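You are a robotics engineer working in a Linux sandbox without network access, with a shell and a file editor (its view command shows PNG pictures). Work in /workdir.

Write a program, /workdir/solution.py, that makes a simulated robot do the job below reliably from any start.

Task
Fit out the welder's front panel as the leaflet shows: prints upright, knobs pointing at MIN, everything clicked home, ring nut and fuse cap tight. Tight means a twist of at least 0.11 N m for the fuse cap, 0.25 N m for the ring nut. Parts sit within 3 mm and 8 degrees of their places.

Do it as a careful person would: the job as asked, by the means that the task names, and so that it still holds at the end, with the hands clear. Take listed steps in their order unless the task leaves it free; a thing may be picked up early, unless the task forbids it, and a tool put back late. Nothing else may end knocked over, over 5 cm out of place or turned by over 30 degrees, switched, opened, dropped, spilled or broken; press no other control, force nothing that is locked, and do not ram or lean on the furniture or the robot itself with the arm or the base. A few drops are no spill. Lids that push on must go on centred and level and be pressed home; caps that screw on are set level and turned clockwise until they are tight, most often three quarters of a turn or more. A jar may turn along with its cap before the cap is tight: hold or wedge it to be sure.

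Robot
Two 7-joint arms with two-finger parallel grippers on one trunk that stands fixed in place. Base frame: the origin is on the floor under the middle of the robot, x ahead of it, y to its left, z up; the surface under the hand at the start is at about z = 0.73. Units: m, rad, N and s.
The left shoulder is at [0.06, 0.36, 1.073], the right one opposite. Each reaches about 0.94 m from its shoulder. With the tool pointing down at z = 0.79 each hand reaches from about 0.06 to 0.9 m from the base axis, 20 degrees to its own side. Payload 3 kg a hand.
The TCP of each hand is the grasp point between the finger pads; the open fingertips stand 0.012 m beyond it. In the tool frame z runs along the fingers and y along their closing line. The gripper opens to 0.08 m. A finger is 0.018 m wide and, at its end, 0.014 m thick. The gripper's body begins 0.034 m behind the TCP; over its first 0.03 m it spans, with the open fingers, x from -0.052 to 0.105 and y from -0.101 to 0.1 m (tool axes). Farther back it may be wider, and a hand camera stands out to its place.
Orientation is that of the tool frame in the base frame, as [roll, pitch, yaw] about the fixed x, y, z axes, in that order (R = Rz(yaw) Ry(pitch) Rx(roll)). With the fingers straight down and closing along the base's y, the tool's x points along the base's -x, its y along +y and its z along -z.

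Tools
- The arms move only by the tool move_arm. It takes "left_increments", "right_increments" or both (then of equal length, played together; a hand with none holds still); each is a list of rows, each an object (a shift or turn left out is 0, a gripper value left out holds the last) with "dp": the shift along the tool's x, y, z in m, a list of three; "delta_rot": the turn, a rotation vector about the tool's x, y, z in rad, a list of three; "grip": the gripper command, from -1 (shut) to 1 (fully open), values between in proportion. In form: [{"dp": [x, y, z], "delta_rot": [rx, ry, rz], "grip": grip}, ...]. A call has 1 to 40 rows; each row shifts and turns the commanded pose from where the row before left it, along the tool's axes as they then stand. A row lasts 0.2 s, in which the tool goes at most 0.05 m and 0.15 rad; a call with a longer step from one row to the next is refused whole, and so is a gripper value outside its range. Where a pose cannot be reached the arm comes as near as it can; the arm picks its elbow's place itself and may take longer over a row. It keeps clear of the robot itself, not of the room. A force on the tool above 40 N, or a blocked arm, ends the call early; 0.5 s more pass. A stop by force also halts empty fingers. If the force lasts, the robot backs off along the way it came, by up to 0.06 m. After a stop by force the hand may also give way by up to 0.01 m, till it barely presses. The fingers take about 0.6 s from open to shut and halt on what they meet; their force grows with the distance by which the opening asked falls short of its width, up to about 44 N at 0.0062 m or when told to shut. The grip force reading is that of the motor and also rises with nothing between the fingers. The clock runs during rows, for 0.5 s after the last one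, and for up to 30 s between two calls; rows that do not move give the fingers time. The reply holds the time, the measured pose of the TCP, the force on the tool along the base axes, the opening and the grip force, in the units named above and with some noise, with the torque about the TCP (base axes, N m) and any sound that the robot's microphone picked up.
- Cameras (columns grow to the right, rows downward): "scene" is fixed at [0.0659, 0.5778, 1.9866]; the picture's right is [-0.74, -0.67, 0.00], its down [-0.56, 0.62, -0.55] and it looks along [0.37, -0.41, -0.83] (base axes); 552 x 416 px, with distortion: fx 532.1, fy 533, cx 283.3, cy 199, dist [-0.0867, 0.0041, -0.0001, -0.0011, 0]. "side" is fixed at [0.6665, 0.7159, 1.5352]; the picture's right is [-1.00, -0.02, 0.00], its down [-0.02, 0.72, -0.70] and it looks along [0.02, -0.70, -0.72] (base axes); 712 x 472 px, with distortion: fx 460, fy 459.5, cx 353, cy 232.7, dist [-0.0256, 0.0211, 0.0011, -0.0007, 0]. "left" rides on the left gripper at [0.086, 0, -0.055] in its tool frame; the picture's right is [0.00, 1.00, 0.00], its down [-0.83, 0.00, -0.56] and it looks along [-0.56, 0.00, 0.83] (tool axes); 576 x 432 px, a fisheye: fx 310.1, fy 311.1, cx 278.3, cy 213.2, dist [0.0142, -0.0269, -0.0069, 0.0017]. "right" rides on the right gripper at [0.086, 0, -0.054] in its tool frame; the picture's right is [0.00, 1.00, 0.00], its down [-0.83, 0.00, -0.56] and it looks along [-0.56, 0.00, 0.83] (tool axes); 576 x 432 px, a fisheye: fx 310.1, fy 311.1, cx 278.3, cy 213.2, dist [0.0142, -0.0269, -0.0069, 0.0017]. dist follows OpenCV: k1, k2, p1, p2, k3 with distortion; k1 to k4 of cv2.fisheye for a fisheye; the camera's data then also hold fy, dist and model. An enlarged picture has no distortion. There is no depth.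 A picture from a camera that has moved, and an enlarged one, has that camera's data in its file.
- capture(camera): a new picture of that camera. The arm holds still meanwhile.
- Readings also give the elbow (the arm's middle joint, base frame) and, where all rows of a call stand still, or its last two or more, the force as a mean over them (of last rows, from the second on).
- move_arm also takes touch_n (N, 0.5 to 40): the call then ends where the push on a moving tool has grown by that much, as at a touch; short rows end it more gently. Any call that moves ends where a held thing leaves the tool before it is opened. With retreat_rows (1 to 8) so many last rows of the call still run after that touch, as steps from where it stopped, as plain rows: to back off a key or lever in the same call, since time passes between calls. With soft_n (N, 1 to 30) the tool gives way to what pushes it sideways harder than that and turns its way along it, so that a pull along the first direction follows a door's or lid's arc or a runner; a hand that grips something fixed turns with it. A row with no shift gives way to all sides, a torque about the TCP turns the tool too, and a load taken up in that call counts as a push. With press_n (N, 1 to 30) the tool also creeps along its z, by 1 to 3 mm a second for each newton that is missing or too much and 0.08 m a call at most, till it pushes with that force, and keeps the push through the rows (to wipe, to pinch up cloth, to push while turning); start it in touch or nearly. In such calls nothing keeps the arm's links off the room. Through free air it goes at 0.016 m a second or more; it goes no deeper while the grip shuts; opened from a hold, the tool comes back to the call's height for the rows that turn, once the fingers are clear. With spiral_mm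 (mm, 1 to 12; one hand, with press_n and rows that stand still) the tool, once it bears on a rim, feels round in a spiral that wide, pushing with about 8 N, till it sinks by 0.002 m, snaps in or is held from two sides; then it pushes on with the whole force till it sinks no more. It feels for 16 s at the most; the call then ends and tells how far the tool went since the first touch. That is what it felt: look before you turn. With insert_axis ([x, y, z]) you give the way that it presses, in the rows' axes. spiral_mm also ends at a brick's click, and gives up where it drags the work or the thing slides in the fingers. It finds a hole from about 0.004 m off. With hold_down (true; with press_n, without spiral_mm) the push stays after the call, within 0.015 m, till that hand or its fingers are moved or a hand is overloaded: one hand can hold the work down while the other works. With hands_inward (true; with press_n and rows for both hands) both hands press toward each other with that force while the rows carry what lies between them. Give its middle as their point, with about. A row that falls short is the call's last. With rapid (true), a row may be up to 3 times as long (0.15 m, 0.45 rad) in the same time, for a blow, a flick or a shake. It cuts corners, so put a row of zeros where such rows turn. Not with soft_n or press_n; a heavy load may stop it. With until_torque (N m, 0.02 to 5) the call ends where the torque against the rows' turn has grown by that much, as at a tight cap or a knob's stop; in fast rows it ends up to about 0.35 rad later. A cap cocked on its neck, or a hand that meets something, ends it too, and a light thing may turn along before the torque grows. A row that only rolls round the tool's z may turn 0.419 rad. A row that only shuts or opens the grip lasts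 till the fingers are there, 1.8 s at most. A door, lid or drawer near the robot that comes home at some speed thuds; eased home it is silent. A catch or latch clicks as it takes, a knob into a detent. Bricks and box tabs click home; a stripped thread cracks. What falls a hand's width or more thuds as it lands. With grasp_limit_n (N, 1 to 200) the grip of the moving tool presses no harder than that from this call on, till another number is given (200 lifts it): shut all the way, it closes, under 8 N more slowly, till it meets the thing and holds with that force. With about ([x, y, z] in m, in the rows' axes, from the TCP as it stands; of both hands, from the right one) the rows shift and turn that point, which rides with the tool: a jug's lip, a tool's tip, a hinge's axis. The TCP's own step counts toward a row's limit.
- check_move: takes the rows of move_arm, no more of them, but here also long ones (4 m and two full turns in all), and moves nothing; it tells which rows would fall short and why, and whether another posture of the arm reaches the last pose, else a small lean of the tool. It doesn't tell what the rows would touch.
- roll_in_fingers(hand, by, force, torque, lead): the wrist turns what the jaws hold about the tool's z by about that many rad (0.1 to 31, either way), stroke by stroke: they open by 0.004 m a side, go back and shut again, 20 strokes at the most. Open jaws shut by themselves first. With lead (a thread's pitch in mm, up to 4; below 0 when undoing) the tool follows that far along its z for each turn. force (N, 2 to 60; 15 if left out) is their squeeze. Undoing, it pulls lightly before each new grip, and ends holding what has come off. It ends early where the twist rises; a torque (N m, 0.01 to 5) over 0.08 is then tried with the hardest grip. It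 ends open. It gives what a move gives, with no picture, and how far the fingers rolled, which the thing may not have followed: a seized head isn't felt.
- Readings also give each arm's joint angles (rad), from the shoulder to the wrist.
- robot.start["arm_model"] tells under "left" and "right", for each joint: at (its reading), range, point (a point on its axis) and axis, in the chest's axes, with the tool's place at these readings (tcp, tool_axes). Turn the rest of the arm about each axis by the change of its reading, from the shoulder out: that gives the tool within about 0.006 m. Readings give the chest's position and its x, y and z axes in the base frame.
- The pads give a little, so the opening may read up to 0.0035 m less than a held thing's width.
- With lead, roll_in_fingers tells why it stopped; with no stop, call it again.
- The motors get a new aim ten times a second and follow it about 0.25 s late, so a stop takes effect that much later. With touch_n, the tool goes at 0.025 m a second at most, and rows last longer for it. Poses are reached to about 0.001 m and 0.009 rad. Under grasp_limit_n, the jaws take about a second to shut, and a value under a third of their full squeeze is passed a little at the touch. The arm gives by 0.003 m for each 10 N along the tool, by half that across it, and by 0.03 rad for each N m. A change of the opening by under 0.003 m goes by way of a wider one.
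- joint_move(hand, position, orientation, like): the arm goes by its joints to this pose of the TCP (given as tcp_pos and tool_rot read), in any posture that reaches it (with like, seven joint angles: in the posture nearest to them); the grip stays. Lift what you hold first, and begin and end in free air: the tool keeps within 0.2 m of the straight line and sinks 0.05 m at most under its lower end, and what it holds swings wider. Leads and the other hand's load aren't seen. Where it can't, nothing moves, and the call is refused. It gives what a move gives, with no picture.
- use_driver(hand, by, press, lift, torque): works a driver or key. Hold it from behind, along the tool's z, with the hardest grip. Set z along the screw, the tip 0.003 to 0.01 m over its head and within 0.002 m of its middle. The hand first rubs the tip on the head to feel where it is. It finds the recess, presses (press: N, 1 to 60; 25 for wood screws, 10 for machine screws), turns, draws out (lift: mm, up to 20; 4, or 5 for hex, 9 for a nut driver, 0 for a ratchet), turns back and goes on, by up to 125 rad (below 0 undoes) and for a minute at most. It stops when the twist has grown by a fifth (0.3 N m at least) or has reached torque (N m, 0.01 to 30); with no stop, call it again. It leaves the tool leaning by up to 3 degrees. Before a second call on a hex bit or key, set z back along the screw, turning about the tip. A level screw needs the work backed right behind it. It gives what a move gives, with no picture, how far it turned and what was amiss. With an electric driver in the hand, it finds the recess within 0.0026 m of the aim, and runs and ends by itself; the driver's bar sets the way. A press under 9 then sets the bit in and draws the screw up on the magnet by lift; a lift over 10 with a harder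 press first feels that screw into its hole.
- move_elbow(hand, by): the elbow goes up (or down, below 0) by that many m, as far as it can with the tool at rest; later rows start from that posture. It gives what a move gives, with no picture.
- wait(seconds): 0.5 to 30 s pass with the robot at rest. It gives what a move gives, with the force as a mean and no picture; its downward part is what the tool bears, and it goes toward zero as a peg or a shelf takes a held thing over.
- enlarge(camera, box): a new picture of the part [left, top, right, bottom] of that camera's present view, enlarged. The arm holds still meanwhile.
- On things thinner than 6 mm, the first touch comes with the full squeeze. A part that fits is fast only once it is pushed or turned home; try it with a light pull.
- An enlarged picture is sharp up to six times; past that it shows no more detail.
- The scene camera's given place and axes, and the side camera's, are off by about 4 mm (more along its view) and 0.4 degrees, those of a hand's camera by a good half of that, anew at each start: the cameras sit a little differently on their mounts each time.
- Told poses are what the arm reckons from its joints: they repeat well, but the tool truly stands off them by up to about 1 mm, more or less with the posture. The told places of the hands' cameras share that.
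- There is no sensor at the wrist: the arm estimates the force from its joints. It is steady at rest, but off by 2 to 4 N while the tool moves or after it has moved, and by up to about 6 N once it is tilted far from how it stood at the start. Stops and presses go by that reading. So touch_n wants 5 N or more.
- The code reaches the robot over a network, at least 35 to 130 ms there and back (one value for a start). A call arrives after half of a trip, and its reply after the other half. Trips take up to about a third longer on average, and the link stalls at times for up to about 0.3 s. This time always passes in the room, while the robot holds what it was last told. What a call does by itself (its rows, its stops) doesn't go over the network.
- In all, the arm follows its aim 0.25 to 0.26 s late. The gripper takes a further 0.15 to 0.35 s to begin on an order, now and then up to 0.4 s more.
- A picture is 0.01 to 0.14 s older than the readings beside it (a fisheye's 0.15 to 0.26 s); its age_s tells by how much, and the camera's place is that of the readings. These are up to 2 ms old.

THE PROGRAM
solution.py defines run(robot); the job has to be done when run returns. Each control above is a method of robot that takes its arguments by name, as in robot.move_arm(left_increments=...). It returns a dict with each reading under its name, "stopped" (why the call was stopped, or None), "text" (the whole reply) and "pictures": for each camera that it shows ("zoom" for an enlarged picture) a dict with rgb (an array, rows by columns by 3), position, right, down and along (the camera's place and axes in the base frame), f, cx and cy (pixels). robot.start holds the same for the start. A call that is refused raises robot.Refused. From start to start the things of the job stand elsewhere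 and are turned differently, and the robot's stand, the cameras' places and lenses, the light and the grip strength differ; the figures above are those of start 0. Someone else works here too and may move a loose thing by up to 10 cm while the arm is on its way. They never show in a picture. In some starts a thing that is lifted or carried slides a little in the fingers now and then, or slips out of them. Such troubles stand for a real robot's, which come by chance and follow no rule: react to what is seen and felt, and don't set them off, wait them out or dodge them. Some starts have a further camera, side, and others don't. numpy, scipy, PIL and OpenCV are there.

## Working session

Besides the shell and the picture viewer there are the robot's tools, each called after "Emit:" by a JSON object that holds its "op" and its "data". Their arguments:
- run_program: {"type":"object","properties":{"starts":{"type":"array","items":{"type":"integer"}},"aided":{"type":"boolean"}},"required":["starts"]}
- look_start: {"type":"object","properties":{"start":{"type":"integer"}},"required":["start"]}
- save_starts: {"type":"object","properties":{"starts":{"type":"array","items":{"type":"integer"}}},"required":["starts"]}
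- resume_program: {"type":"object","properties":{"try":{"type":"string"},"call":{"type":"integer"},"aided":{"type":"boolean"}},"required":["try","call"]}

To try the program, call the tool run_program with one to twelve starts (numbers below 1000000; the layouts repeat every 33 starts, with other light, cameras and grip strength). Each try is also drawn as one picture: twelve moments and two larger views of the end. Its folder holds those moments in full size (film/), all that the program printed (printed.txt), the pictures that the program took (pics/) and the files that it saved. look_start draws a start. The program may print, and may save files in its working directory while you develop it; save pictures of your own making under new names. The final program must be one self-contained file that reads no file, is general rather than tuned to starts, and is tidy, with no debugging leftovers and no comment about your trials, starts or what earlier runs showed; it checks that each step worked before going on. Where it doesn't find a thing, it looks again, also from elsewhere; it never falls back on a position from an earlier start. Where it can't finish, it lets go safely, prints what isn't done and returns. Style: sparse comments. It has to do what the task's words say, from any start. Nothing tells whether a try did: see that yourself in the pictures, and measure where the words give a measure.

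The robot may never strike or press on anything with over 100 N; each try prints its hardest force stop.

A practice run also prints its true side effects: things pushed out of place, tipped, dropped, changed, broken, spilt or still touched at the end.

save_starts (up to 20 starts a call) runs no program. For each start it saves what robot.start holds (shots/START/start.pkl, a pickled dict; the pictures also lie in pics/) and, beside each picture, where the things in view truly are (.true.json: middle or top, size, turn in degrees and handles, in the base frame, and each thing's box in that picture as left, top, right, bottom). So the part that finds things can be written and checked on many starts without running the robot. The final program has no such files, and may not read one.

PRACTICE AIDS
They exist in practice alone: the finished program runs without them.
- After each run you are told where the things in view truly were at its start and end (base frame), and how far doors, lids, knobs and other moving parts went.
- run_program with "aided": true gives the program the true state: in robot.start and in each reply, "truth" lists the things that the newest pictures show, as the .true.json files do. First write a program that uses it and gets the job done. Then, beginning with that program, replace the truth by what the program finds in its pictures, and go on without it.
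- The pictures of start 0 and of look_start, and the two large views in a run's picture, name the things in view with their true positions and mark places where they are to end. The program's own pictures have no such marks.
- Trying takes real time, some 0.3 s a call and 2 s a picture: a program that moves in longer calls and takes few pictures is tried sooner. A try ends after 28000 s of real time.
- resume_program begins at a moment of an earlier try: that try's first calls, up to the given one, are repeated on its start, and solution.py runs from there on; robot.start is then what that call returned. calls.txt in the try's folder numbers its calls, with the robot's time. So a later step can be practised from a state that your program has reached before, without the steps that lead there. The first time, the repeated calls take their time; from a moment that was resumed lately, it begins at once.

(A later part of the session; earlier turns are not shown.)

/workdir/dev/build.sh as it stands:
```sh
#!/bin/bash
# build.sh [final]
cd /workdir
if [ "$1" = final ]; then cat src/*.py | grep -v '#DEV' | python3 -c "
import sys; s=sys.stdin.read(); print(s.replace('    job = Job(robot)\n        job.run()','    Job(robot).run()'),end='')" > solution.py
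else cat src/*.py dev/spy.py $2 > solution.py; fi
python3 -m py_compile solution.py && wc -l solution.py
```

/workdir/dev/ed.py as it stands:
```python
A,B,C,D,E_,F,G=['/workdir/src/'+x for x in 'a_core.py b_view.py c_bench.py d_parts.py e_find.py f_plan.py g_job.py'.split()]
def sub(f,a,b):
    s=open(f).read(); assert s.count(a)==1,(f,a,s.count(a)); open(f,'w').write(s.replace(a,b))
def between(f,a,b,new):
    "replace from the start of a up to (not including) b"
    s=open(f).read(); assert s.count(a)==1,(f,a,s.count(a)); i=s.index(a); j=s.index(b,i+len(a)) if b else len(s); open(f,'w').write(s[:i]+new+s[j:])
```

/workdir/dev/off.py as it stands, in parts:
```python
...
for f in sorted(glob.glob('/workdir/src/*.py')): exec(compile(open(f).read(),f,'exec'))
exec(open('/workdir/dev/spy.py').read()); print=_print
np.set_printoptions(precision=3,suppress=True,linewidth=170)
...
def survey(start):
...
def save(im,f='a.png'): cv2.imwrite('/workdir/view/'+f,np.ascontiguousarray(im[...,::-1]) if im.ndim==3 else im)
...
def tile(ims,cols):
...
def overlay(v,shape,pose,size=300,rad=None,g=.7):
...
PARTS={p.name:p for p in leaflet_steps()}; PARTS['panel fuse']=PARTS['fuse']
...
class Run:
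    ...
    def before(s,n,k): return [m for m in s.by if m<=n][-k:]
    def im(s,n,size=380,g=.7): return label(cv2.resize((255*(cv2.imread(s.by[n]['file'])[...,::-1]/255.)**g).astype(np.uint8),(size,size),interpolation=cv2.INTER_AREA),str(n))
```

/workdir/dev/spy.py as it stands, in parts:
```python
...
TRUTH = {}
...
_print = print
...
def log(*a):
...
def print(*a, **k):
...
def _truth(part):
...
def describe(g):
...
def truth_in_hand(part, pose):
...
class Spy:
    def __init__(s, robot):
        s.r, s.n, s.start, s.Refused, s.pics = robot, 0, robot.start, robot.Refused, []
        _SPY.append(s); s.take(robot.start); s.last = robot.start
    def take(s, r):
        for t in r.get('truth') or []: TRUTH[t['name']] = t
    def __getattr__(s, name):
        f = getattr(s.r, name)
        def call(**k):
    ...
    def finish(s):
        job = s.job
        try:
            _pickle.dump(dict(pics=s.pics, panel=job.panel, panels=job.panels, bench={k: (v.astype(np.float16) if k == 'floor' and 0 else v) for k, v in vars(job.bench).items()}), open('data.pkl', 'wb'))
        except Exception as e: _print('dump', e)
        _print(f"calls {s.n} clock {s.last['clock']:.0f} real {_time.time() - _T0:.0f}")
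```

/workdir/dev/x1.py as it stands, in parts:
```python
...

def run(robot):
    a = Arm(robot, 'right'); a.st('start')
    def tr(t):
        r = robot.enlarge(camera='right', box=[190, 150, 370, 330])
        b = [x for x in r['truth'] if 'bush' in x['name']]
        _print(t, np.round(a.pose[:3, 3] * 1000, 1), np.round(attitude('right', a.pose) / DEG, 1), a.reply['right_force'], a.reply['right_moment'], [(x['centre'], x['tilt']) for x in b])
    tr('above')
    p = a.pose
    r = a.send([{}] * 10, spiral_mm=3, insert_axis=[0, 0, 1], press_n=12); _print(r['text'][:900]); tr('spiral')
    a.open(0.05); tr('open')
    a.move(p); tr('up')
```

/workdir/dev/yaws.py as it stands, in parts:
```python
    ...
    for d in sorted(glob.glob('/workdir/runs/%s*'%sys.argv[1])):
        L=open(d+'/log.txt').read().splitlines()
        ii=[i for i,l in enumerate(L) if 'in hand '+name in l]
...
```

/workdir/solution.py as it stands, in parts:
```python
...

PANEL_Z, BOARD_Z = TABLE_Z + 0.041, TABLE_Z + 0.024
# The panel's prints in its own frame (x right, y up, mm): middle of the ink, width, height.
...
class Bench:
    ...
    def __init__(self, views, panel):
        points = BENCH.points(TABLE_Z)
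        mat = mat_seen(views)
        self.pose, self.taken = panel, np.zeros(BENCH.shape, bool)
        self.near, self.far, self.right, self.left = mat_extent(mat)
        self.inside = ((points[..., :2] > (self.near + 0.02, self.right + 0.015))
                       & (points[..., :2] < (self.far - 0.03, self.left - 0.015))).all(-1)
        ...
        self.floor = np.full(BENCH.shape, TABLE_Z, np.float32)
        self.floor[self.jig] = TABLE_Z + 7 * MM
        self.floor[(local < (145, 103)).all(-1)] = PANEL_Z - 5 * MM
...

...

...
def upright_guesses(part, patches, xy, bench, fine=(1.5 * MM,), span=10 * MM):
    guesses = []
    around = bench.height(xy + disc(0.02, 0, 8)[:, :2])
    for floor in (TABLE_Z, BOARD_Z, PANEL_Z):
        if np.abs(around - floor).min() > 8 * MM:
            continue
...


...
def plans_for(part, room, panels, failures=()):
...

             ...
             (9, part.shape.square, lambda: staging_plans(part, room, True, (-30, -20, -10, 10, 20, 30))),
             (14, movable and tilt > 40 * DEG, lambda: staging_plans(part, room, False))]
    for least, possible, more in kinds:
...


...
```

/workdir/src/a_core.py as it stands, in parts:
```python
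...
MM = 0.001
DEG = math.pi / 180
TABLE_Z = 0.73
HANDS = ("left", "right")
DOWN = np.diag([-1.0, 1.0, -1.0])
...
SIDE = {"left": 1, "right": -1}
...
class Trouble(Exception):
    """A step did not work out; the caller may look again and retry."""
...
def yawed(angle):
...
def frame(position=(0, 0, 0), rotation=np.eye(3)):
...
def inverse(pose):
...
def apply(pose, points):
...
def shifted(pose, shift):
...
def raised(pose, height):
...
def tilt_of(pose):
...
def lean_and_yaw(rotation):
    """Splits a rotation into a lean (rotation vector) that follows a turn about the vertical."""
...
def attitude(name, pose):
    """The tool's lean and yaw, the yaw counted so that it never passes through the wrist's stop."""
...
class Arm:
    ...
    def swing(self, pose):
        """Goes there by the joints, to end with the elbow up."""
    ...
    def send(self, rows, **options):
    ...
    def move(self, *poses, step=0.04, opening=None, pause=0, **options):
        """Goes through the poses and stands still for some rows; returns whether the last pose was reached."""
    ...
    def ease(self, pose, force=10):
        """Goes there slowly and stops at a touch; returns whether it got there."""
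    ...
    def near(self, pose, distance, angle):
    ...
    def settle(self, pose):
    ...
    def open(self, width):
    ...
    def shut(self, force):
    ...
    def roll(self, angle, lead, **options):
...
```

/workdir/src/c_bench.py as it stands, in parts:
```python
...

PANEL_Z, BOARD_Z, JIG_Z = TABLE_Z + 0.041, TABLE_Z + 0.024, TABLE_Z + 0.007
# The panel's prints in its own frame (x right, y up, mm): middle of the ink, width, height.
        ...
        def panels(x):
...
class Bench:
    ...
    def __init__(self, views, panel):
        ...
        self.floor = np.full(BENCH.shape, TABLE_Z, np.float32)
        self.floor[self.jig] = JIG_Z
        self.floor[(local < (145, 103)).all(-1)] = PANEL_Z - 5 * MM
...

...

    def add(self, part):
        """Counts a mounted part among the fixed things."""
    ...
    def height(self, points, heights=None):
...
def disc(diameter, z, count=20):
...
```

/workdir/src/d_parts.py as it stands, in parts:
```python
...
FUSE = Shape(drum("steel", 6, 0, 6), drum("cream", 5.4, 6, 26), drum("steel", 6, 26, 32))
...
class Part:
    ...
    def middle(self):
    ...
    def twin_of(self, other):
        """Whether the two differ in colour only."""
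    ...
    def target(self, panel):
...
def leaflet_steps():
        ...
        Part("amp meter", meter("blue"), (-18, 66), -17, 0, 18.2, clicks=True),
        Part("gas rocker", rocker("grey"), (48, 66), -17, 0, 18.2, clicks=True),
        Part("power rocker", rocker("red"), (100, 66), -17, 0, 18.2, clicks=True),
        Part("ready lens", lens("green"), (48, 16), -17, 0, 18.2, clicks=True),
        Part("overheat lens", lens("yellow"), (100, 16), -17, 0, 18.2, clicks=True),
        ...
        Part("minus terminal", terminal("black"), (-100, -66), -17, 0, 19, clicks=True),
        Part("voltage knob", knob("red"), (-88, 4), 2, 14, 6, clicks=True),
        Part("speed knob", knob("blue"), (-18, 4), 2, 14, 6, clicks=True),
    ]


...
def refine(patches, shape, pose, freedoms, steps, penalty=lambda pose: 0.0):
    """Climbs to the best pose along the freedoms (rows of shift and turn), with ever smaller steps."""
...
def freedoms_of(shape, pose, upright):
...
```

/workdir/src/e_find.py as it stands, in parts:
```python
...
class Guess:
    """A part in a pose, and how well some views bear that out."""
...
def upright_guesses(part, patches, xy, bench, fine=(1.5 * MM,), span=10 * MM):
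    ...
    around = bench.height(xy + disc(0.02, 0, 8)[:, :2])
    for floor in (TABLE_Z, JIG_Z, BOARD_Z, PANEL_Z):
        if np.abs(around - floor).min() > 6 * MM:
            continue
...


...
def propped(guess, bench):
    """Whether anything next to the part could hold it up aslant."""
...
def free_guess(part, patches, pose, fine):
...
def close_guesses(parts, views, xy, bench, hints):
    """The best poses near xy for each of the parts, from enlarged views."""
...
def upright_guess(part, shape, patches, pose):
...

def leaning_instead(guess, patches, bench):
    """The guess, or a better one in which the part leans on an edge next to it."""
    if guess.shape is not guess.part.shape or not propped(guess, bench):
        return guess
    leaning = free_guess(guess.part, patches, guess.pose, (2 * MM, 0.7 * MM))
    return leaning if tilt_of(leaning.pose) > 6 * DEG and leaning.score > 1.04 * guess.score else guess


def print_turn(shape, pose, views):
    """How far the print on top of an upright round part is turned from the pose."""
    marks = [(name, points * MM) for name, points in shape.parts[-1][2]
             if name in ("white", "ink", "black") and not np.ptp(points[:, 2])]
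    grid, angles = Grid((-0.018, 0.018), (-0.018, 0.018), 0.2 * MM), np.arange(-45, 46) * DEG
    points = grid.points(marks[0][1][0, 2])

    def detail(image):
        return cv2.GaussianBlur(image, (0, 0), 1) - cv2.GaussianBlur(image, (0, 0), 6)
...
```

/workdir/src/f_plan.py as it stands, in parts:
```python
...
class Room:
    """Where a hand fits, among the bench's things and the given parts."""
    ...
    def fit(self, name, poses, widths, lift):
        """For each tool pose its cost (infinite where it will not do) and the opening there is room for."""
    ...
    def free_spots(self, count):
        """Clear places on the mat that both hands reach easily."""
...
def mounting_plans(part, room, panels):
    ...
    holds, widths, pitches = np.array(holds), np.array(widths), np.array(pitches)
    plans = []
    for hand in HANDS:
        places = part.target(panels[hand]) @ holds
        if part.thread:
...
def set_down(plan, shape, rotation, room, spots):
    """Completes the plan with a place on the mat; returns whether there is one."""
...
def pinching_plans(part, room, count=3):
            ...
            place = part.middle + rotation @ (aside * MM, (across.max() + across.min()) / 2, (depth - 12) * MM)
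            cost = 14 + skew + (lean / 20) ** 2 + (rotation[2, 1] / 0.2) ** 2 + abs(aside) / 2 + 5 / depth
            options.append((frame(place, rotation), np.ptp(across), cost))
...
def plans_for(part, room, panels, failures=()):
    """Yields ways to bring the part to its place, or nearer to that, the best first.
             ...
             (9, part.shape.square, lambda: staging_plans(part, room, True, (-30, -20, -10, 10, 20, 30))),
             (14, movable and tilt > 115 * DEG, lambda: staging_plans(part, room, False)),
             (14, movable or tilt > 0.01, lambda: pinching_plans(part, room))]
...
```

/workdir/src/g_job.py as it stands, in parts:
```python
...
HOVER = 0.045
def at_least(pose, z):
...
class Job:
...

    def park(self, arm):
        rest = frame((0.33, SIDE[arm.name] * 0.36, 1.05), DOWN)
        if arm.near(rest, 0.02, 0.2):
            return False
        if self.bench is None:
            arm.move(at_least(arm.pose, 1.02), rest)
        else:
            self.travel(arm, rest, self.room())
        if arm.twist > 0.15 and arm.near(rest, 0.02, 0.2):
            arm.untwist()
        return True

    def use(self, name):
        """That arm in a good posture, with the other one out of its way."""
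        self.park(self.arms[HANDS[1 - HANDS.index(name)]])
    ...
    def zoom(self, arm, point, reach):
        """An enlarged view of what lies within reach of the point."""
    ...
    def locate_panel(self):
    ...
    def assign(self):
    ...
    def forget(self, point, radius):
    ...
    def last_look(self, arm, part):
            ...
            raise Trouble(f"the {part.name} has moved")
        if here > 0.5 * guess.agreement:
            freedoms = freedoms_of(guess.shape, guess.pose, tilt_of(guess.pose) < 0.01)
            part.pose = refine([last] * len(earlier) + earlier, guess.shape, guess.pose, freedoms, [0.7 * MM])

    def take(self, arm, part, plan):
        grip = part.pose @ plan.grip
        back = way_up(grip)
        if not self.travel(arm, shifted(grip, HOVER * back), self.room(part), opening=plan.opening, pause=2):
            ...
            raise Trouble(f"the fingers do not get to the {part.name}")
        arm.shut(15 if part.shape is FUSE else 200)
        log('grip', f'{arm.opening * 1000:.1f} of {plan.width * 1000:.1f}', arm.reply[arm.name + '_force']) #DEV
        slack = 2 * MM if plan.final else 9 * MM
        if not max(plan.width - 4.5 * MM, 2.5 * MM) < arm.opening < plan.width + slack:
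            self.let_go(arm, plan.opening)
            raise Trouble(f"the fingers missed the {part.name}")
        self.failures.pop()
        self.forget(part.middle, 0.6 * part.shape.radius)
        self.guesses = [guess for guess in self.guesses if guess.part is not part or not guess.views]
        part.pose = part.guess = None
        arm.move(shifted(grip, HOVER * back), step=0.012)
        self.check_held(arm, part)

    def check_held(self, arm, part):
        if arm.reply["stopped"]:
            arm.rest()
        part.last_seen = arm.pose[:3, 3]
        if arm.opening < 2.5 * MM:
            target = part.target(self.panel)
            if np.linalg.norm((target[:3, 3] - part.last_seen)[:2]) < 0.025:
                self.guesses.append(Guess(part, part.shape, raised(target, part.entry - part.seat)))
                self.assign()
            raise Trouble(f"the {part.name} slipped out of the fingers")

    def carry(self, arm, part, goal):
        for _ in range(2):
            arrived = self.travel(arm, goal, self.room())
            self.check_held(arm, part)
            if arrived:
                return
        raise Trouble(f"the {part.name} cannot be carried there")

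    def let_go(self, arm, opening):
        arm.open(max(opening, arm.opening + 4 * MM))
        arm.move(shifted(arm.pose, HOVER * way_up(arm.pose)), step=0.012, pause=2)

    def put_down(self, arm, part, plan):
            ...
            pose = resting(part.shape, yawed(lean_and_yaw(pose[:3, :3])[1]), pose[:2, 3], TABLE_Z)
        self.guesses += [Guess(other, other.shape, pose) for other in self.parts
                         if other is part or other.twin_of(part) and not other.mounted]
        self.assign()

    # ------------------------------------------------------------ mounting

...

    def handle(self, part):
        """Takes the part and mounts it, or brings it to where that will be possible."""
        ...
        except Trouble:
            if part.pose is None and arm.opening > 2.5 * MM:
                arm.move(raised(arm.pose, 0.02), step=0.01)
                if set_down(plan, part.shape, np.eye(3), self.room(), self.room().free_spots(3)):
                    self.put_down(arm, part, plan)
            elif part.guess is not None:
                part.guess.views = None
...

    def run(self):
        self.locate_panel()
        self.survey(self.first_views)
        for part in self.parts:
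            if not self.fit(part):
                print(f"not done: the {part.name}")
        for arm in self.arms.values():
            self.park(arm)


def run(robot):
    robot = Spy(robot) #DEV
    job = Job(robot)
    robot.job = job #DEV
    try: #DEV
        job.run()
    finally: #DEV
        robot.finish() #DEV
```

```bash
cd /workdir; cat > /tmp/e2.py <<'E'
exec(open('/workdir/dev/ed.py').read())
sub(F,'movable and tilt > 115 * DEG','movable and tilt > 40 * DEG')
between(G,'    def park(self, arm):','    def use(self, name):','''    def park(self, arm):
        """Brings the arm to rest above its side of the bench; returns whether it had to move."""
        rest = frame((0.48, SIDE[arm.name] * 0.36, 1.2), DOWN)
        if arm.near(rest, 0.02, 0.2):
            return False
        if self.bench is None:
            arm.move(at_least(arm.pose, 1.02), rest)
        else:
            self.travel(arm, rest, self.room())
        if arm.pose[2, 3] > 0.92 and (arm.twist > 0.15 or not arm.near(rest, 0.02, 0.2)):
            arm.swing(rest)
        return True

''')
sub(G,'''        if here > 0.5 * guess.agreement:
            freedoms = freedoms_of(guess.shape, guess.pose, tilt_of(guess.pose) < 0.01)
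            part.pose = refine([last] * len(earlier) + earlier, guess.shape, guess.pose, freedoms, [0.7 * MM])
''','''        if here > 0.5 * guess.agreement:
            freedoms = freedoms_of(guess.shape, guess.pose, guess.upright)
            part.pose = refine([last] * len(earlier) + earlier, guess.shape, guess.pose, freedoms, [0.7 * MM])
        if guess.upright and part.shape.dial:
            part.pose = part.pose @ frame(rotation=yawed(print_turn(part.shape, part.pose, [*guess.views, view])))
            log('turned', describe(Guess(part, guess.shape, part.pose))) #DEV
''')
between(G,'        arm.shut(15 if part.shape is FUSE else 200)','    def carry(','''        arm.shut(15 if part.shape is FUSE else 200)
        log('grip', f'{arm.opening * 1000:.1f} of {plan.width * 1000:.1f}', arm.reply[arm.name + '_force']) #DEV
        least, most = (-4.5 * MM, 2 * MM) if plan.final else (-max(0.35 * plan.width, 4.5 * MM), 9 * MM)
        if not max(plan.width + least, 2.5 * MM) < arm.opening < plan.width + most:
            self.let_go(arm, plan.opening)
            raise Trouble(f"the fingers missed the {part.name}")
        self.failures.pop()
        self.forget(part.middle, 0.6 * part.shape.radius)
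        self.guesses = [guess for guess in self.guesses if guess.part is not part or not guess.views]
        arm.loaded, part.pose, part.guess = True, None, None
        if not self.on_thread(arm, part, plan):
            arm.move(shifted(grip, HOVER * back), step=0.012)
            self.check_held(arm, part)

    def on_thread(self, arm, part, plan):
        """Whether a part that screws on is so far down that it must not be pulled."""
        off = (arm.pose @ inverse(plan.hold) - part.target(self.panels[arm.name]))[:3, 3]
        return bool(part.thread) and np.linalg.norm(off[:2]) < 5 * MM and off[2] < part.entry - part.seat - 4.5 * MM

    def expect(self, part, pose):
        """Notes where a part has just been left."""
        self.guesses += [Guess(other, other.shape, pose) for other in self.parts
                         if other is part or other.twin_of(part) and not other.mounted]
        self.assign()

    def check_held(self, arm, part):
        if arm.reply["stopped"]:
            arm.rest()
        part.last_seen = arm.pose[:3, 3]
        if arm.opening < 2.5 * MM:
            arm.loaded, target = False, part.target(self.panel)
            if np.linalg.norm((target[:3, 3] - part.last_seen)[:2]) < 0.025:
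                self.expect(part, raised(target, part.entry - part.seat))
            raise Trouble(f"the {part.name} slipped out of the fingers")

''')
sub(G,'''        arm.open(max(opening, arm.opening + 4 * MM))
''','''        arm.open(max(opening, arm.opening + 4 * MM))
        arm.loaded = False
''')
between(G,'''        self.guesses += [Guess(other, other.shape, pose) for other in self.parts
                         if other is part or other.twin_of(part) and not other.mounted]
        self.assign()

    # ------------------------------------------------------------ mounting''','    def handle(self, part):','''        self.expect(part, pose)

    def put_aside(self, arm, part, plan):
        """Frees the hand of a part that could not be brought to its goal."""
        room = self.room()
        try:
            if arm.ease(raised(arm.pose, 0.02), 15) and set_down(plan, part.shape, plan.goal[:3, :3], room,
                                                                 room.free_spots(3)):
                self.put_down(arm, part, plan)
        except Trouble as trouble:
            print(trouble)
        if arm.loaded:
            arm.ease(raised(arm.pose, TABLE_Z - arm.pose[2, 3]), 6)
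            part.last_seen = arm.pose[:3, 3]
            self.let_go(arm, plan.opening)

    # ------------------------------------------------------------ mounting

    def insert(self, arm, part, plan):
        """Feels the part into its hole."""
        seat, depth = plan.goal @ plan.hold, part.entry - part.seat
        above = raised(seat, self.panels[arm.name][2, 3] + part.entry + 4 * MM - plan.goal[2, 3])
        pressing = {"insert_axis": (-seat[2, :3]).tolist(), "press_n": 25 if part.clicks else 12}
        if self.on_thread(arm, part, plan):
            arm.send([{}] * 10, **pressing)
            return
        self.carry(arm, part, raised(above, 0.022))
        arm.settle(raised(above, 0.022))
        self.zoom(arm, apply(arm.pose @ inverse(plan.hold), part.shape.middle), part.shape.radius + 0.012) #DEV
        log('in hand', part.name, truth_in_hand(part, arm.pose @ inverse(plan.hold))) #DEV
        for spiral in (3, 6):
            arm.heard = ""
            if arm.ease(above):
                arm.settle(above)
            self.check_held(arm, part)
            arm.send([{}] * 10, spiral_mm=spiral, **pressing)
            self.check_held(arm, part)
            log('insert', (arm.pose - seat)[:3, 3] * 1000, arm.heard, str(arm.reply['stopped'])[-70:], f'{arm.opening * 1000:.1f}', arm.reply[arm.name + '_force']) #DEV
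            entered = arm.pose[2, 3] - seat[2, 3] < depth - 4.5 * MM
            if part.clicks and entered and "snap" not in arm.heard:
                arm.send([{}] * 8, **pressing | {"press_n": 30})
                log('press', (arm.pose - seat)[:3, 3] * 1000, arm.heard) #DEV
            if "snap" in arm.heard or entered and not part.clicks:
                return
            if not arm.ease(raised(arm.pose, above[2, 3] + 3 * MM - arm.pose[2, 3]), 15 if part.thread else 35):
                if part.thread:
                    return
        raise Trouble(f"the {part.name} does not go in")

    def screw(self, arm, part, plan):
        """Turns the part till it is tight. If its thread has not caught properly, it is taken off again."""
        lead, travel, torque = part.thread
        seat, rolled = plan.goal @ plan.hold, 0
        if not arm.near(seat, 2.5 * MM, 0.03):
            arm.open(arm.opening + 6 * MM)
            arm.ease(seat)
        for _ in range(4):
            reply = arm.roll(12, lead, torque=torque)
            log('roll', reply['fingers rolled'], reply['stopped'], reply.get('heard'), arm.pose[:3, 3]) #DEV
            rolled += abs(reply["fingers rolled"])
            if "torque" in (reply["stopped"] or ""):
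                if rolled > 0.6 * 2 * math.pi * travel / lead:
                    return
                break
        arm.roll(-min(rolled + 3, 30), -lead)
        arm.shut(200)
        self.check_held(arm, part)
        raise Trouble(f"the {part.name} does not get tight")

    def press_home(self, arm, part, plan):
        """Presses on the part's top with the fingertips; returns how far it stands above its seat."""
        rotation = (plan.goal @ plan.hold)[:3, :3]
        edge = (np.clip(-0.09 * rotation[2, 0], -9 * MM, 9 * MM), 0, 12 * MM)
        top = apply(part.target(self.panels[arm.name]), 2 * part.shape.middle)
        touching = frame(top - rotation @ edge, rotation)
        arm.move(raised(touching, 0.02), opening=max(plan.width - 0.024, 0), pause=5)
        arm.ease(raised(touching, -5 * MM), 8)
        high = arm.pose[2, 3] - touching[2, 3]
        log('top', f'{high * 1000:.1f}', arm.reply[arm.name + '_force']) #DEV
        arm.move(raised(touching, HOVER), step=0.012, opening=plan.release, pause=4)
        return high

    def mount(self, arm, part, plan):
        self.insert(arm, part, plan)
        if part.thread:
            self.screw(arm, part, plan)
        self.let_go(arm, 0 if part.thread else plan.release)
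        pose, fault = part.target(self.panel), None
        if not (part.clicks or part.thread) and abs(self.press_home(arm, part, plan)) > 2.5 * MM:
            fault = "is not seated"
        elif part.shape.dial and not part.thread:
            view = self.zoom(arm, apply(pose, 2 * part.shape.middle), 0.025)
            log('turn', f'{print_turn(part.shape, pose, [view]) / DEG:.0f}', (_truth(part) or {}).get('yaw')) #DEV
            if abs(print_turn(part.shape, pose, [view])) > 6.5 * DEG:
                fault = "is not straight"
        if fault:
            self.expect(part, pose)
            raise Trouble(f"the {part.name} {fault}")
        log('mounted', part.name) #DEV
        part.pose, part.mounted = raised(pose, -part.thread[1] * MM if part.thread else 0), True
        self.bench.add(part)
        self.assign()

''')
sub(G,'''            if part.pose is None and arm.opening > 2.5 * MM:
                arm.move(raised(arm.pose, 0.02), step=0.01)
                if set_down(plan, part.shape, np.eye(3), self.room(), self.room().free_spots(3)):
                    self.put_down(arm, part, plan)
''','''            if arm.loaded:
                self.put_aside(arm, part, plan)
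''')
between(G,'    def run(self):','def run(robot):','''    def run(self):
        try:
            self.locate_panel()
            self.survey(self.first_views)
            for part in self.parts:
                if not self.fit(part):
                    print(f"not done: the {part.name}") #DEV
                    continue #DEV
                    break
        except (Trouble, self.robot.Refused) as trouble:
            print(trouble)
        for arm in self.arms.values():
            self.park(arm)
        missing = [part.name for part in self.parts if not part.mounted]
        print("not done: " + ", ".join(missing) if missing else "the panel is fitted out")


''')
S='/workdir/dev/spy.py'
sub(S,"                s.last = r\n","""                s.last = r
                if 'right_elbow' in r:
                    s.elbow = min(getattr(s, 'elbow', 0), r['right_elbow'][1]); s.j4 = max(getattr(s, 'j4', 0), r['right_joint angles'][3], r['left_joint angles'][3])
                if name in ('joint_move', 'move_elbow'): log('  .', name, k['hand'], np.round(r[k['hand'] + '_joint angles'], 2).tolist())
""")
sub(S,"""_print(f"calls {s.n} clock""","""_print(f"elbow {s.elbow:.3f} wall {job.bench.right:.3f} j4 {s.j4:.2f} calls {s.n} clock""")
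E
python3 /tmp/e2.py; dev/build.sh dev; cat > /tmp/t5.py <<'E'
exec(open('/workdir/dev/off.py').read())
import time
def replan(run,name,k=3):
    R=Run(run); L=[l for l in open(R.dir+'/log.txt') if 'inspect '+name in l]; n=int((L[-1] if '016' in run and name!='gas rocker' else L[0]).split()[0][1:])
    views=[R.view(m) for m in R.before(n,k)]; T=R.by[R.before(n,1)[0]]['truth']; part=PARTS[name]
    g=max(close_guesses([part],views,np.array(T[name]['centre'][:2])+.002,R.B,{}),key=lambda g:g.worth); part.pose=g.pose
    TRUTH.update(T); others=[]
    for nm,t in T.items():
        if nm in PARTS and nm!=name: p=PARTS[nm]; p.pose=frame(np.array(t['centre'])-p.shape.middle,yawed(t['yaw']*DEG)); others.append(p)
    t0=time.time(); print(run,name,describe(g))
    for plan in itertools.islice(plans_for(part,Room(R.B,others),R.panels),2):
        gp=part.pose@plan.grip; print('   ',plan.hand,plan.final,f'{plan.cost:.1f} w{plan.width*1000:.0f} o{plan.opening*1000:.0f}',gp[:3,3],attitude(plan.hand,gp)/DEG,plan.goal[:3,3],f'T{tilt_of(plan.goal)/DEG:.0f} {time.time()-t0:.1f}s')
replan('016_start79','voltage knob'); replan('016_start66','ready lens'); replan('016_start84','gas rocker',2)
for r in ('016_start70','016_start76','016_start80','016_start87','016_start88'):
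    R=Run(r); L=[l for l in open(R.dir+'/log.txt') if 'inspect voltage knob' in l][0]; print(L[:120])
    import unittest.mock as m
    replan(r.replace('016_start','0[1]6_start'),'voltage knob')
E
OMP_NUM_THREADS=1 python3 /tmp/t5.py
```

```text
2217 solution.py
016_start79 voltage knob 82/80/w1442 e0.4,-1.1 T102/101
    left False 16.3 w32 o44 [0.617 0.203 0.752] [  0.   0. -90.] [0.458 0.004 0.745] T102 2.4s
    right False 17.3 w32 o44 [0.617 0.203 0.752] [ 0.  0. 90.] [0.458 0.004 0.745] T102 2.4s
016_start66 ready lens 60/75/w414 e-0.2,0.0,z1.2 T80/80
    right False 19.0 w31 o38 [ 0.575 -0.271  0.746] [  2.546 -14.782  10.   ] [ 0.457 -0.013  0.736] T80 1.4s
    right False 20.0 w31 o38 [ 0.575 -0.271  0.746] [  2.546 -14.782 190.   ] [0.457 0.013 0.736] T80 1.4s
016_start84 gas rocker 64/64/w1492 e-1.1,-0.2,z-7.3 T0/2
    left False 6.1 w26 o39 [0.726 0.108 0.768] [  0.      0.    -57.393] [ 0.382 -0.054  0.73 ] T0 3.9s
    left False 6.3 w32 o48 [0.728 0.104 0.756] [ -9.759  -2.183 -77.393] [ 0.382 -0.054  0.73 ] T0 4.7s
#501 inspect voltage knob left 3 [voltage knob:89/33/w629 e1.5,-1.5 T101/101, voltage knob:78/33/w214 e2.1,0.2,z-1.6 T16
0[1]6_start70 voltage knob 88/33/w621 e1.5,-1.4 T101/101
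    left False 16.9 w29 o41 [0.624 0.152 0.755] [ -1.414   0.933 -84.098] [ 0.458 -0.005  0.745] T99 0.9s
    right False 16.9 w29 o41 [0.624 0.152 0.755] [-1.414  0.933 95.902] [ 0.458 -0.005  0.745] T99 0.9s
#479 inspect voltage knob left 3 [voltage knob:90/56/w1057 e-1.5,-0.2 T101/100, voltage knob:74/33/w205 e-1.9,1.6,z-1.3 
0[1]6_start76 voltage knob 90/57/w1064 e-1.6,-0.3 T101/100
    left False 17.4 w24 o36 [0.572 0.06  0.746] [  1.647  -3.623 -74.916] [0.458 0.005 0.745] T99 0.9s
    right False 17.7 w24 o36 [0.572 0.059 0.75 ] [  1.647  -3.623 105.084] [0.458 0.005 0.745] T99 0.9s
#491 inspect voltage knob right 3 [voltage knob:95/89/w2086 e-1.3,0.3,z1.2 T102/102, voltage knob:95/89/w2085 e-1.2,0.3,
0[1]6_start80 voltage knob 95/89/w2087 e-1.2,0.2,z1.2 T102/102
    right False 7.2 w24 o41 [ 0.44  -0.012  0.75 ] [ 17.628 -38.318 211.347] [ 0.447 -0.003  0.737] T30 0.2s
    right False 7.3 w24 o41 [ 0.443 -0.011  0.751] [  7.204 -21.222  30.503] [ 0.447 -0.002  0.736] T25 0.2s
#446 inspect voltage knob left 3 [voltage knob:95/33/w863 e-0.9,0.9,z1.5 T153/153, speed knob:95/33/w863 FAR@0.641,0.149
0[1]6_start87 voltage knob 95/33/w865 e-0.9,0.9,z1.5 T153/153
    right False 15.3 w29 o41 [0.642 0.149 0.752] [  0.   0. 100.] [0.454 0.002 0.752] T153 1.3s
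    left False 15.3 w29 o41 [0.642 0.149 0.752] [  0.   0. -80.] [0.454 0.002 0.752] T153 1.3s
#491 inspect voltage knob left 3 [voltage knob:87/77/w1249 e0.1,0.6 T102/102, voltage knob:71/33/w157 e0.6,2.5 T156/102]
0[1]6_start88 voltage knob 86/75/w1202 e0.3,0.5 T101/102
    left False 22.0 w30 o34 [0.692 0.1   0.748] [  0.   0. -90.] [0.458 0.004 0.745] T101 1.1s
    right False 22.3 w30 o34 [0.692 0.1   0.748] [ 0.  0. 90.] [0.458 0.004 0.745] T101 1.1s
```

```bash
cd /workdir; export OMP_NUM_THREADS=1; cat > /tmp/e3.py <<'E'
exec(open('/workdir/dev/ed.py').read())
sub(F,"+ abs(aside) / 2 + 5 / depth","+ abs(aside) / 2 + 12 / depth")
sub(F,"            cost = 14 + skew + (lean","            cost = base + skew + (lean")
sub(F,"""    plans = []
    for hand in HANDS:
        outward, options""","""    plans, base = [], 13 if tilt_of(part.pose) < 115 * DEG else 22
    for hand in HANDS:
        outward, options""")
E
python3 /tmp/e3.py; cat > /tmp/t6.py <<'E'
exec(open('/workdir/dev/off.py').read())
R=Run('016_start84'); name='gas rocker'; L=[l for l in open(R.dir+'/log.txt') if 'inspect '+name in l]; n=int(L[0].split()[0][1:]); print(L[0])
ns=R.before(n,2); views=[R.view(m) for m in ns]; T=R.by[ns[0]]['truth']; TRUTH.update(T); t=T[name]; print(t)
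xy=np.array(t['centre'][:2]); print(R.B.height(xy+disc(.02,0,8)[:,:2]))
for g in close_guesses([PARTS[name]],views,xy+.002,R.B,{}): print(describe(g),g.score)
ims=[R.im(m,300) for m in ns]+[overlay(v,PARTS[name].shape,frame(np.array(t['centre'])-PARTS[name].shape.middle,yawed(t['yaw']*DEG))) for v in views]
save(tile(ims,4))
E
rm -f view/a.png; python3 /tmp/t6.py
```

```text
#144 inspect gas rocker left 3 [gas rocker:56/55/w964 e-1.6,-0.0,z-7.3 T0/2, fuse cap:31/31/w0 FAR@0.731,0.110 T90/0, fuse cap:31/31/w0 FAR@0.730,0.109 T90/0]

{'name': 'gas rocker', 'centre': [0.727, 0.108, 0.752], 'size': [0.025, 0.032, 0.03], 'yaw': -55.0, 'tilt': 2, 'foot_top_z': [0.737, 0.768]}
[0.73 0.73 0.73 0.73 0.73 0.73 0.73 0.73]
64/64/w1492 e-1.1,-0.2,z-7.3 T0/2 813.0746459960938
```

View /workdir/view/a.png

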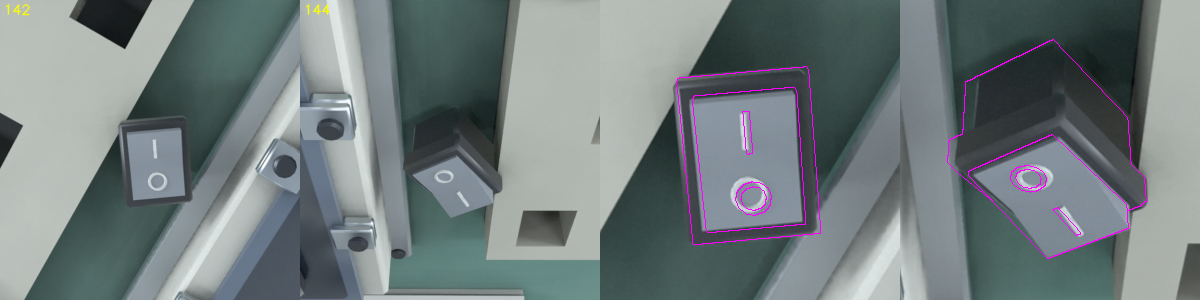

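```bash
cd /workdir; export OMP_NUM_THREADS=1; cat > /tmp/e4.py <<'E'
exec(open('/workdir/dev/ed.py').read())
sub(E_,'''    for floor in (TABLE_Z, JIG_Z, BOARD_Z, PANEL_Z):
        if np.abs(around - floor).min() > 6 * MM:''','''    for floor in (TABLE_Z, BOARD_Z, PANEL_Z):
        if np.abs(around - floor).min() > 8 * MM:''')
sub(C,'PANEL_Z, BOARD_Z, JIG_Z = TABLE_Z + 0.041, TABLE_Z + 0.024, TABLE_Z + 0.007','PANEL_Z, BOARD_Z = TABLE_Z + 0.041, TABLE_Z + 0.024')
sub(C,'self.floor[self.jig] = JIG_Z','self.floor[self.jig] = TABLE_Z + 7 * MM')
between(E_,'def leaning_instead(','def print_turn(','''def leaning_instead(guess, patches, bench):
    """The guess, or a better one in which the part leans or hangs on an edge next to it."""
    shape = guess.shape
    if shape is not guess.part.shape or not propped(guess, bench):
        return guess
    others = [free_guess(guess.part, patches, raised(guess.pose, lift), (2 * MM, 0.7 * MM)) for lift in (0, 6 * MM)]
    other = max(others, key=lambda other: other.score)
    if tilt_of(other.pose) < 6 * DEG:
        if other.middle[2] - guess.middle[2] < 3 * MM:
            return guess
        pose = frame(other.middle - shape.middle, yawed(lean_and_yaw(other.pose[:3, :3])[1]))
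        other = upright_guess(guess.part, shape, patches, pose)
    return other if other.score > 1.04 * guess.score else guess


''')
E
python3 /tmp/e4.py; python3 /tmp/t6.py | tail -1; dev/build.sh dev
```

```text
89/82/w4144 e-0.0,1.0 T0/2 1267.3824462890625
2224 solution.py
```

Emit:
{"op": "run_program", "data": {"starts": [66,75,79,84,101,104,105,110,118,122,125,128], "aided": true}}

```text
start 66: the program crashed; ended at 2 s after 1 calls; force stops 0; side effects: none; picture: runs/020_start66/film.png
truly, at the start (base frame, m): insulating bush middle [0.579, -0.497, 0.741], turned 100.0 degrees; torch connector middle [0.521, -0.253, 0.748], turned 121.0 degrees; panel fuse middle [0.625, -0.324, 0.75], turned -85.0 degrees; volt meter middle [0.516, 0.024, 0.742], turned 73.0 degrees; amp meter middle [0.789, 0.029, 0.747], turned -177.0 degrees; gas rocker middle [0.498, 0.334, 0.745], turned -20.0 degrees; power rocker middle [0.851, 0.372, 0.745], turned 32.0 degrees; voltage knob middle [0.594, 0.161, 0.763], turned -1.0 degrees; speed knob middle [0.596, 0.318, 0.763], turned -91.0 degrees; ready lens middle [0.554, -0.351, 0.745], turned -150.0 degrees; overheat lens middle [0.462, -0.425, 0.745], turned -9.0 degrees; minus terminal middle [0.874, 0.205, 0.745], turned 99.0 degrees; plus terminal middle [0.492, 0.174, 0.745], turned 43.0 degrees; ring nut middle [0.766, -0.343, 0.765], turned -85.0 degrees; fuse cap middle [0.642, -0.408, 0.765], turned -69.0 degrees; control parts board middle [0.667, 0.238, 0.742], turned -91.0 degrees
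truly, at the end (base frame, m): insulating bush middle [0.579, -0.497, 0.741], turned 100.0 degrees; torch connector middle [0.521, -0.253, 0.748], turned 121.0 degrees; panel fuse middle [0.625, -0.324, 0.75], turned -85.0 degrees; volt meter middle [0.516, 0.024, 0.742], turned 73.0 degrees; amp meter middle [0.789, 0.029, 0.747], turned -177.0 degrees; gas rocker middle [0.498, 0.334, 0.745], turned -20.0 degrees; power rocker middle [0.851, 0.372, 0.745], turned 32.0 degrees; voltage knob middle [0.594, 0.161, 0.763], turned -1.0 degrees; speed knob middle [0.596, 0.318, 0.763], turned -91.0 degrees; ready lens middle [0.554, -0.351, 0.745], turned -150.0 degrees; overheat lens middle [0.462, -0.425, 0.745], turned -9.0 degrees; minus terminal middle [0.874, 0.205, 0.745], turned 99.0 degrees; plus terminal middle [0.492, 0.174, 0.745], turned 43.0 degrees; ring nut middle [0.766, -0.343, 0.765], turned -85.0 degrees; fuse cap middle [0.642, -0.408, 0.765], turned -69.0 degrees; control parts board middle [0.667, 0.238, 0.742], turned -91.0 degrees
dump vars() argument must have __dict__ attribute
Traceback (most recent call last):
  File "solution.py", line 2155, in run
    job.run()
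    ~~~~~~~^^
  File "solution.py", line 2135, in run
    self.locate_panel()
    ~~~~~~~~~~~~~~~~~^^
  File "solution.py", line 1772, in locate_panel
    self.first_views = self.sweep()
                       ~~~~~~~~~~^^
  File "solution.py", line 1756, in sweep
    arm, stations = self.use(name), [(0.43, 14), (0.56, 24), (0.68, 34)]
                    ~~~~~~~~^^^^^^
  File "solution.py", line 1670, in use
    self.park(self.arms[HANDS[1 - HANDS.index(name)]])
    ~~~~~~~~~^^^^^^^^^^^^^^^^^^^^^^^^^^^^^^^^^^^^^^^^^
  File "solution.py", line 1661, in park
    arm.move(at_least(arm.pose, 1.02), rest)
    ~~~~~~~~^^^^^^^^^^^^^^^^^^^^^^^^^^^^^^^^
  File "solution.py", line 152, in move
    if self.send(rows[first:first + 40], **options)["stopped"]:
       ~~~~~~~~~^^^^^^^^^^^^^^^^^^^^^^^^^^^^^^^^^^^
  File "solution.py", line 142, in send
    self.reply = self.robot.move_arm(**{self.name + "_increments": rows}, **options)
                 ~~~~~~~~~~~~~~~~~~~^^^^^^^^^^^^^^^^^^^^^^^^^^^^^^^^^^^^^^^^^^^^^^^^
  File "solution.py", line 2214, in call
    s.elbow = min(getattr(s, 'elbow', 0), r['right_elbow'][1]); s.j4 = max(getattr(s, 'j4', 0), r['right_joint angles'][3], r['left_joint angles'][3])
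              ~~~^^^^^^^^^^^^^^^^^^^^^^^^^^^^^^^^^^^^^^^^^^^^^
TypeError: '<' not supported between instances of 'float' and 'function'

During handling of the above exception, another exception occurred:

Traceback (most recent call last):
  File "solution.py", line 2157, in run
    robot.finish() #DEV
    ~~~~~~~~~~~~^^
  File "solution.py", line 2224, in finish
    _print(f"elbow {s.elbow:.3f} wall {job.bench.right:.3f} j4 {s.j4:.2f} calls {s.n} clock {s.last['clock']:.0f} real {_time.time() - _T0:.0f}")
                   ^^^^^^^^^^^^^
TypeError: unsupported format string passed to function.__format__

start 75: the program crashed; ended at 2 s after 1 calls; force stops 0; side effects: none; picture: runs/020_start75/film.png
truly, at the start (base frame, m): insulating bush middle [0.824, -0.329, 0.741], turned -167.0 degrees; torch connector middle [0.514, -0.524, 0.748], turned 84.0 degrees; panel fuse middle [0.574, -0.34, 0.75], turned -90.0 degrees; volt meter middle [0.802, 0.338, 0.742], turned 102.0 degrees; amp meter middle [0.447, 0.12, 0.742], turned -126.0 degrees; gas rocker middle [0.515, 0.277, 0.745], turned -50.0 degrees; power rocker middle [0.411, 0.206, 0.745], turned 14.0 degrees; voltage knob middle [0.577, 0.097, 0.743], turned 32.0 degrees; speed knob middle [0.59, 0.302, 0.763], turned -89.0 degrees; ready lens middle [0.606, -0.564, 0.745], turned 166.0 degrees; overheat lens middle [0.493, -0.433, 0.745], turned -80.0 degrees; minus terminal middle [0.466, 0.02, 0.745], turned 165.0 degrees; plus terminal middle [0.465, -0.069, 0.745], turned 104.0 degrees; ring nut middle [0.712, -0.37, 0.765], turned -90.0 degrees; fuse cap middle [0.576, -0.456, 0.765], turned 11.0 degrees; torch parts board middle [0.65, -0.37, 0.742], turned -90.0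 degrees
truly, at the end (base frame, m): insulating bush middle [0.824, -0.329, 0.741], turned -167.0 degrees; torch connector middle [0.514, -0.524, 0.748], turned 84.0 degrees; panel fuse middle [0.574, -0.34, 0.75], turned -90.0 degrees; volt meter middle [0.802, 0.338, 0.742], turned 102.0 degrees; amp meter middle [0.447, 0.12, 0.742], turned -126.0 degrees; gas rocker middle [0.515, 0.277, 0.745], turned -50.0 degrees; power rocker middle [0.411, 0.206, 0.745], turned 14.0 degrees; voltage knob middle [0.577, 0.097, 0.743], turned 32.0 degrees; speed knob middle [0.59, 0.302, 0.763], turned -89.0 degrees; ready lens middle [0.606, -0.564, 0.745], turned 166.0 degrees; overheat lens middle [0.493, -0.433, 0.745], turned -80.0 degrees; minus terminal middle [0.466, 0.02, 0.745], turned 165.0 degrees; plus terminal middle [0.465, -0.069, 0.745], turned 104.0 degrees; ring nut middle [0.712, -0.37, 0.765], turned -90.0 degrees; fuse cap middle [0.576, -0.456, 0.765], turned 11.0 degrees; control parts board middle [0.663, 0.224, 0.742], turned -89.0 degrees
dump vars() argument must have __dict__ attribute
Traceback (most recent call last):
  File "solution.py", line 2155, in run
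    job.run()
    ~~~~~~~^^
  File "solution.py", line 2135, in run
    self.locate_panel()
    ~~~~~~~~~~~~~~~~~^^
  File "solution.py", line 1772, in locate_panel
    self.first_views = self.sweep()
                       ~~~~~~~~~~^^
  File "solution.py", line 1756, in sweep
    arm, stations = self.use(name), [(0.43, 14), (0.56, 24), (0.68, 34)]
                    ~~~~~~~~^^^^^^
  File "solution.py", line 1670, in use
    self.park(self.arms[HANDS[1 - HANDS.index(name)]])
    ~~~~~~~~~^^^^^^^^^^^^^^^^^^^^^^^^^^^^^^^^^^^^^^^^^
  File "solution.py", line 1661, in park
    arm.move(at_least(arm.pose, 1.02), rest)
    ~~~~~~~~^^^^^^^^^^^^^^^^^^^^^^^^^^^^^^^^
  File "solution.py", line 152, in move
    if self.send(rows[first:first + 40], **options)["stopped"]:
       ~~~~~~~~~^^^^^^^^^^^^^^^^^^^^^^^^^^^^^^^^^^^
  File "solution.py", line 142, in send
    self.reply = self.robot.move_arm(**{self.name + "_increments": rows}, **options)
                 ~~~~~~~~~~~~~~~~~~~^^^^^^^^^^^^^^^^^^^^^^^^^^^^^^^^^^^^^^^^^^^^^^^^
  File "solution.py", line 2214, in call
    s.elbow = min(getattr(s, 'elbow', 0), r['right_elbow'][1]); s.j4 = max(getattr(s, 'j4', 0), r['right_joint angles'][3], r['left_joint angles'][3])
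              ~~~^^^^^^^^^^^^^^^^^^^^^^^^^^^^^^^^^^^^^^^^^^^^^
TypeError: '<' not supported between instances of 'float' and 'function'

During handling of the above exception, another exception occurred:

Traceback (most recent call last):
  File "solution.py", line 2157, in run
    robot.finish() #DEV
    ~~~~~~~~~~~~^^
  File "solution.py", line 2224, in finish
    _print(f"elbow {s.elbow:.3f} wall {job.bench.right:.3f} j4 {s.j4:.2f} calls {s.n} clock {s.last['clock']:.0f} real {_time.time() - _T0:.0f}")
                   ^^^^^^^^^^^^^
TypeError: unsupported format string passed to function.__format__

start 79: the program crashed; ended at 2 s after 1 calls; force stops 0; side effects: none; picture: runs/020_start79/film.png
truly, at the start (base frame, m): insulating bush middle [0.399, -0.277, 0.741], turned 26.0 degrees; torch connector middle [0.511, -0.125, 0.748], turned 109.0 degrees; panel fuse middle [0.634, -0.301, 0.75], turned -78.0 degrees; volt meter middle [0.459, 0.086, 0.742], turned -89.0 degrees; amp meter middle [0.678, 0.509, 0.742], turned -34.0 degrees; gas rocker middle [0.795, 0.059, 0.745], turned -168.0 degrees; power rocker middle [0.501, 0.517, 0.745], turned -103.0 degrees; voltage knob middle [0.616, 0.204, 0.744], turned 145.0 degrees; speed knob middle [0.56, 0.415, 0.763], turned -30.0 degrees; ready lens middle [0.648, -0.155, 0.745], turned -175.0 degrees; overheat lens middle [0.507, 0.139, 0.745], turned 39.0 degrees; minus terminal middle [0.791, 0.23, 0.745], turned -115.0 degrees; plus terminal middle [0.423, 0.155, 0.745], turned -123.0 degrees; ring nut middle [0.776, -0.302, 0.765], turned -78.0 degrees; fuse cap middle [0.656, -0.405, 0.765], turned -78.0 degrees; torch parts board middle [0.715, -0.315, 0.742], turned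 -78.0 degrees
truly, at the end (base frame, m): insulating bush middle [0.399, -0.277, 0.741], turned 26.0 degrees; torch connector middle [0.511, -0.125, 0.748], turned 109.0 degrees; panel fuse middle [0.634, -0.301, 0.75], turned -78.0 degrees; volt meter middle [0.459, 0.086, 0.742], turned -89.0 degrees; amp meter middle [0.678, 0.509, 0.742], turned -34.0 degrees; gas rocker middle [0.795, 0.059, 0.745], turned -168.0 degrees; power rocker middle [0.501, 0.517, 0.745], turned -103.0 degrees; voltage knob middle [0.616, 0.204, 0.744], turned 145.0 degrees; speed knob middle [0.56, 0.415, 0.763], turned -30.0 degrees; ready lens middle [0.648, -0.155, 0.745], turned -175.0 degrees; overheat lens middle [0.507, 0.139, 0.745], turned 39.0 degrees; minus terminal middle [0.791, 0.23, 0.745], turned -115.0 degrees; plus terminal middle [0.423, 0.155, 0.745], turned -123.0 degrees; ring nut middle [0.776, -0.302, 0.765], turned -78.0 degrees; fuse cap middle [0.656, -0.405, 0.765], turned -78.0 degrees; control parts board middle [0.65, 0.33, 0.742], turned -90.0 degrees
dump vars() argument must have __dict__ attribute
Traceback (most recent call last):
  File "solution.py", line 2155, in run
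    job.run()
    ~~~~~~~^^
  File "solution.py", line 2135, in run
    self.locate_panel()
    ~~~~~~~~~~~~~~~~~^^
  File "solution.py", line 1772, in locate_panel
    self.first_views = self.sweep()
                       ~~~~~~~~~~^^
  File "solution.py", line 1756, in sweep
    arm, stations = self.use(name), [(0.43, 14), (0.56, 24), (0.68, 34)]
                    ~~~~~~~~^^^^^^
  File "solution.py", line 1670, in use
    self.park(self.arms[HANDS[1 - HANDS.index(name)]])
    ~~~~~~~~~^^^^^^^^^^^^^^^^^^^^^^^^^^^^^^^^^^^^^^^^^
  File "solution.py", line 1661, in park
    arm.move(at_least(arm.pose, 1.02), rest)
    ~~~~~~~~^^^^^^^^^^^^^^^^^^^^^^^^^^^^^^^^
  File "solution.py", line 152, in move
    if self.send(rows[first:first + 40], **options)["stopped"]:
       ~~~~~~~~~^^^^^^^^^^^^^^^^^^^^^^^^^^^^^^^^^^^
  File "solution.py", line 142, in send
    self.reply = self.robot.move_arm(**{self.name + "_increments": rows}, **options)
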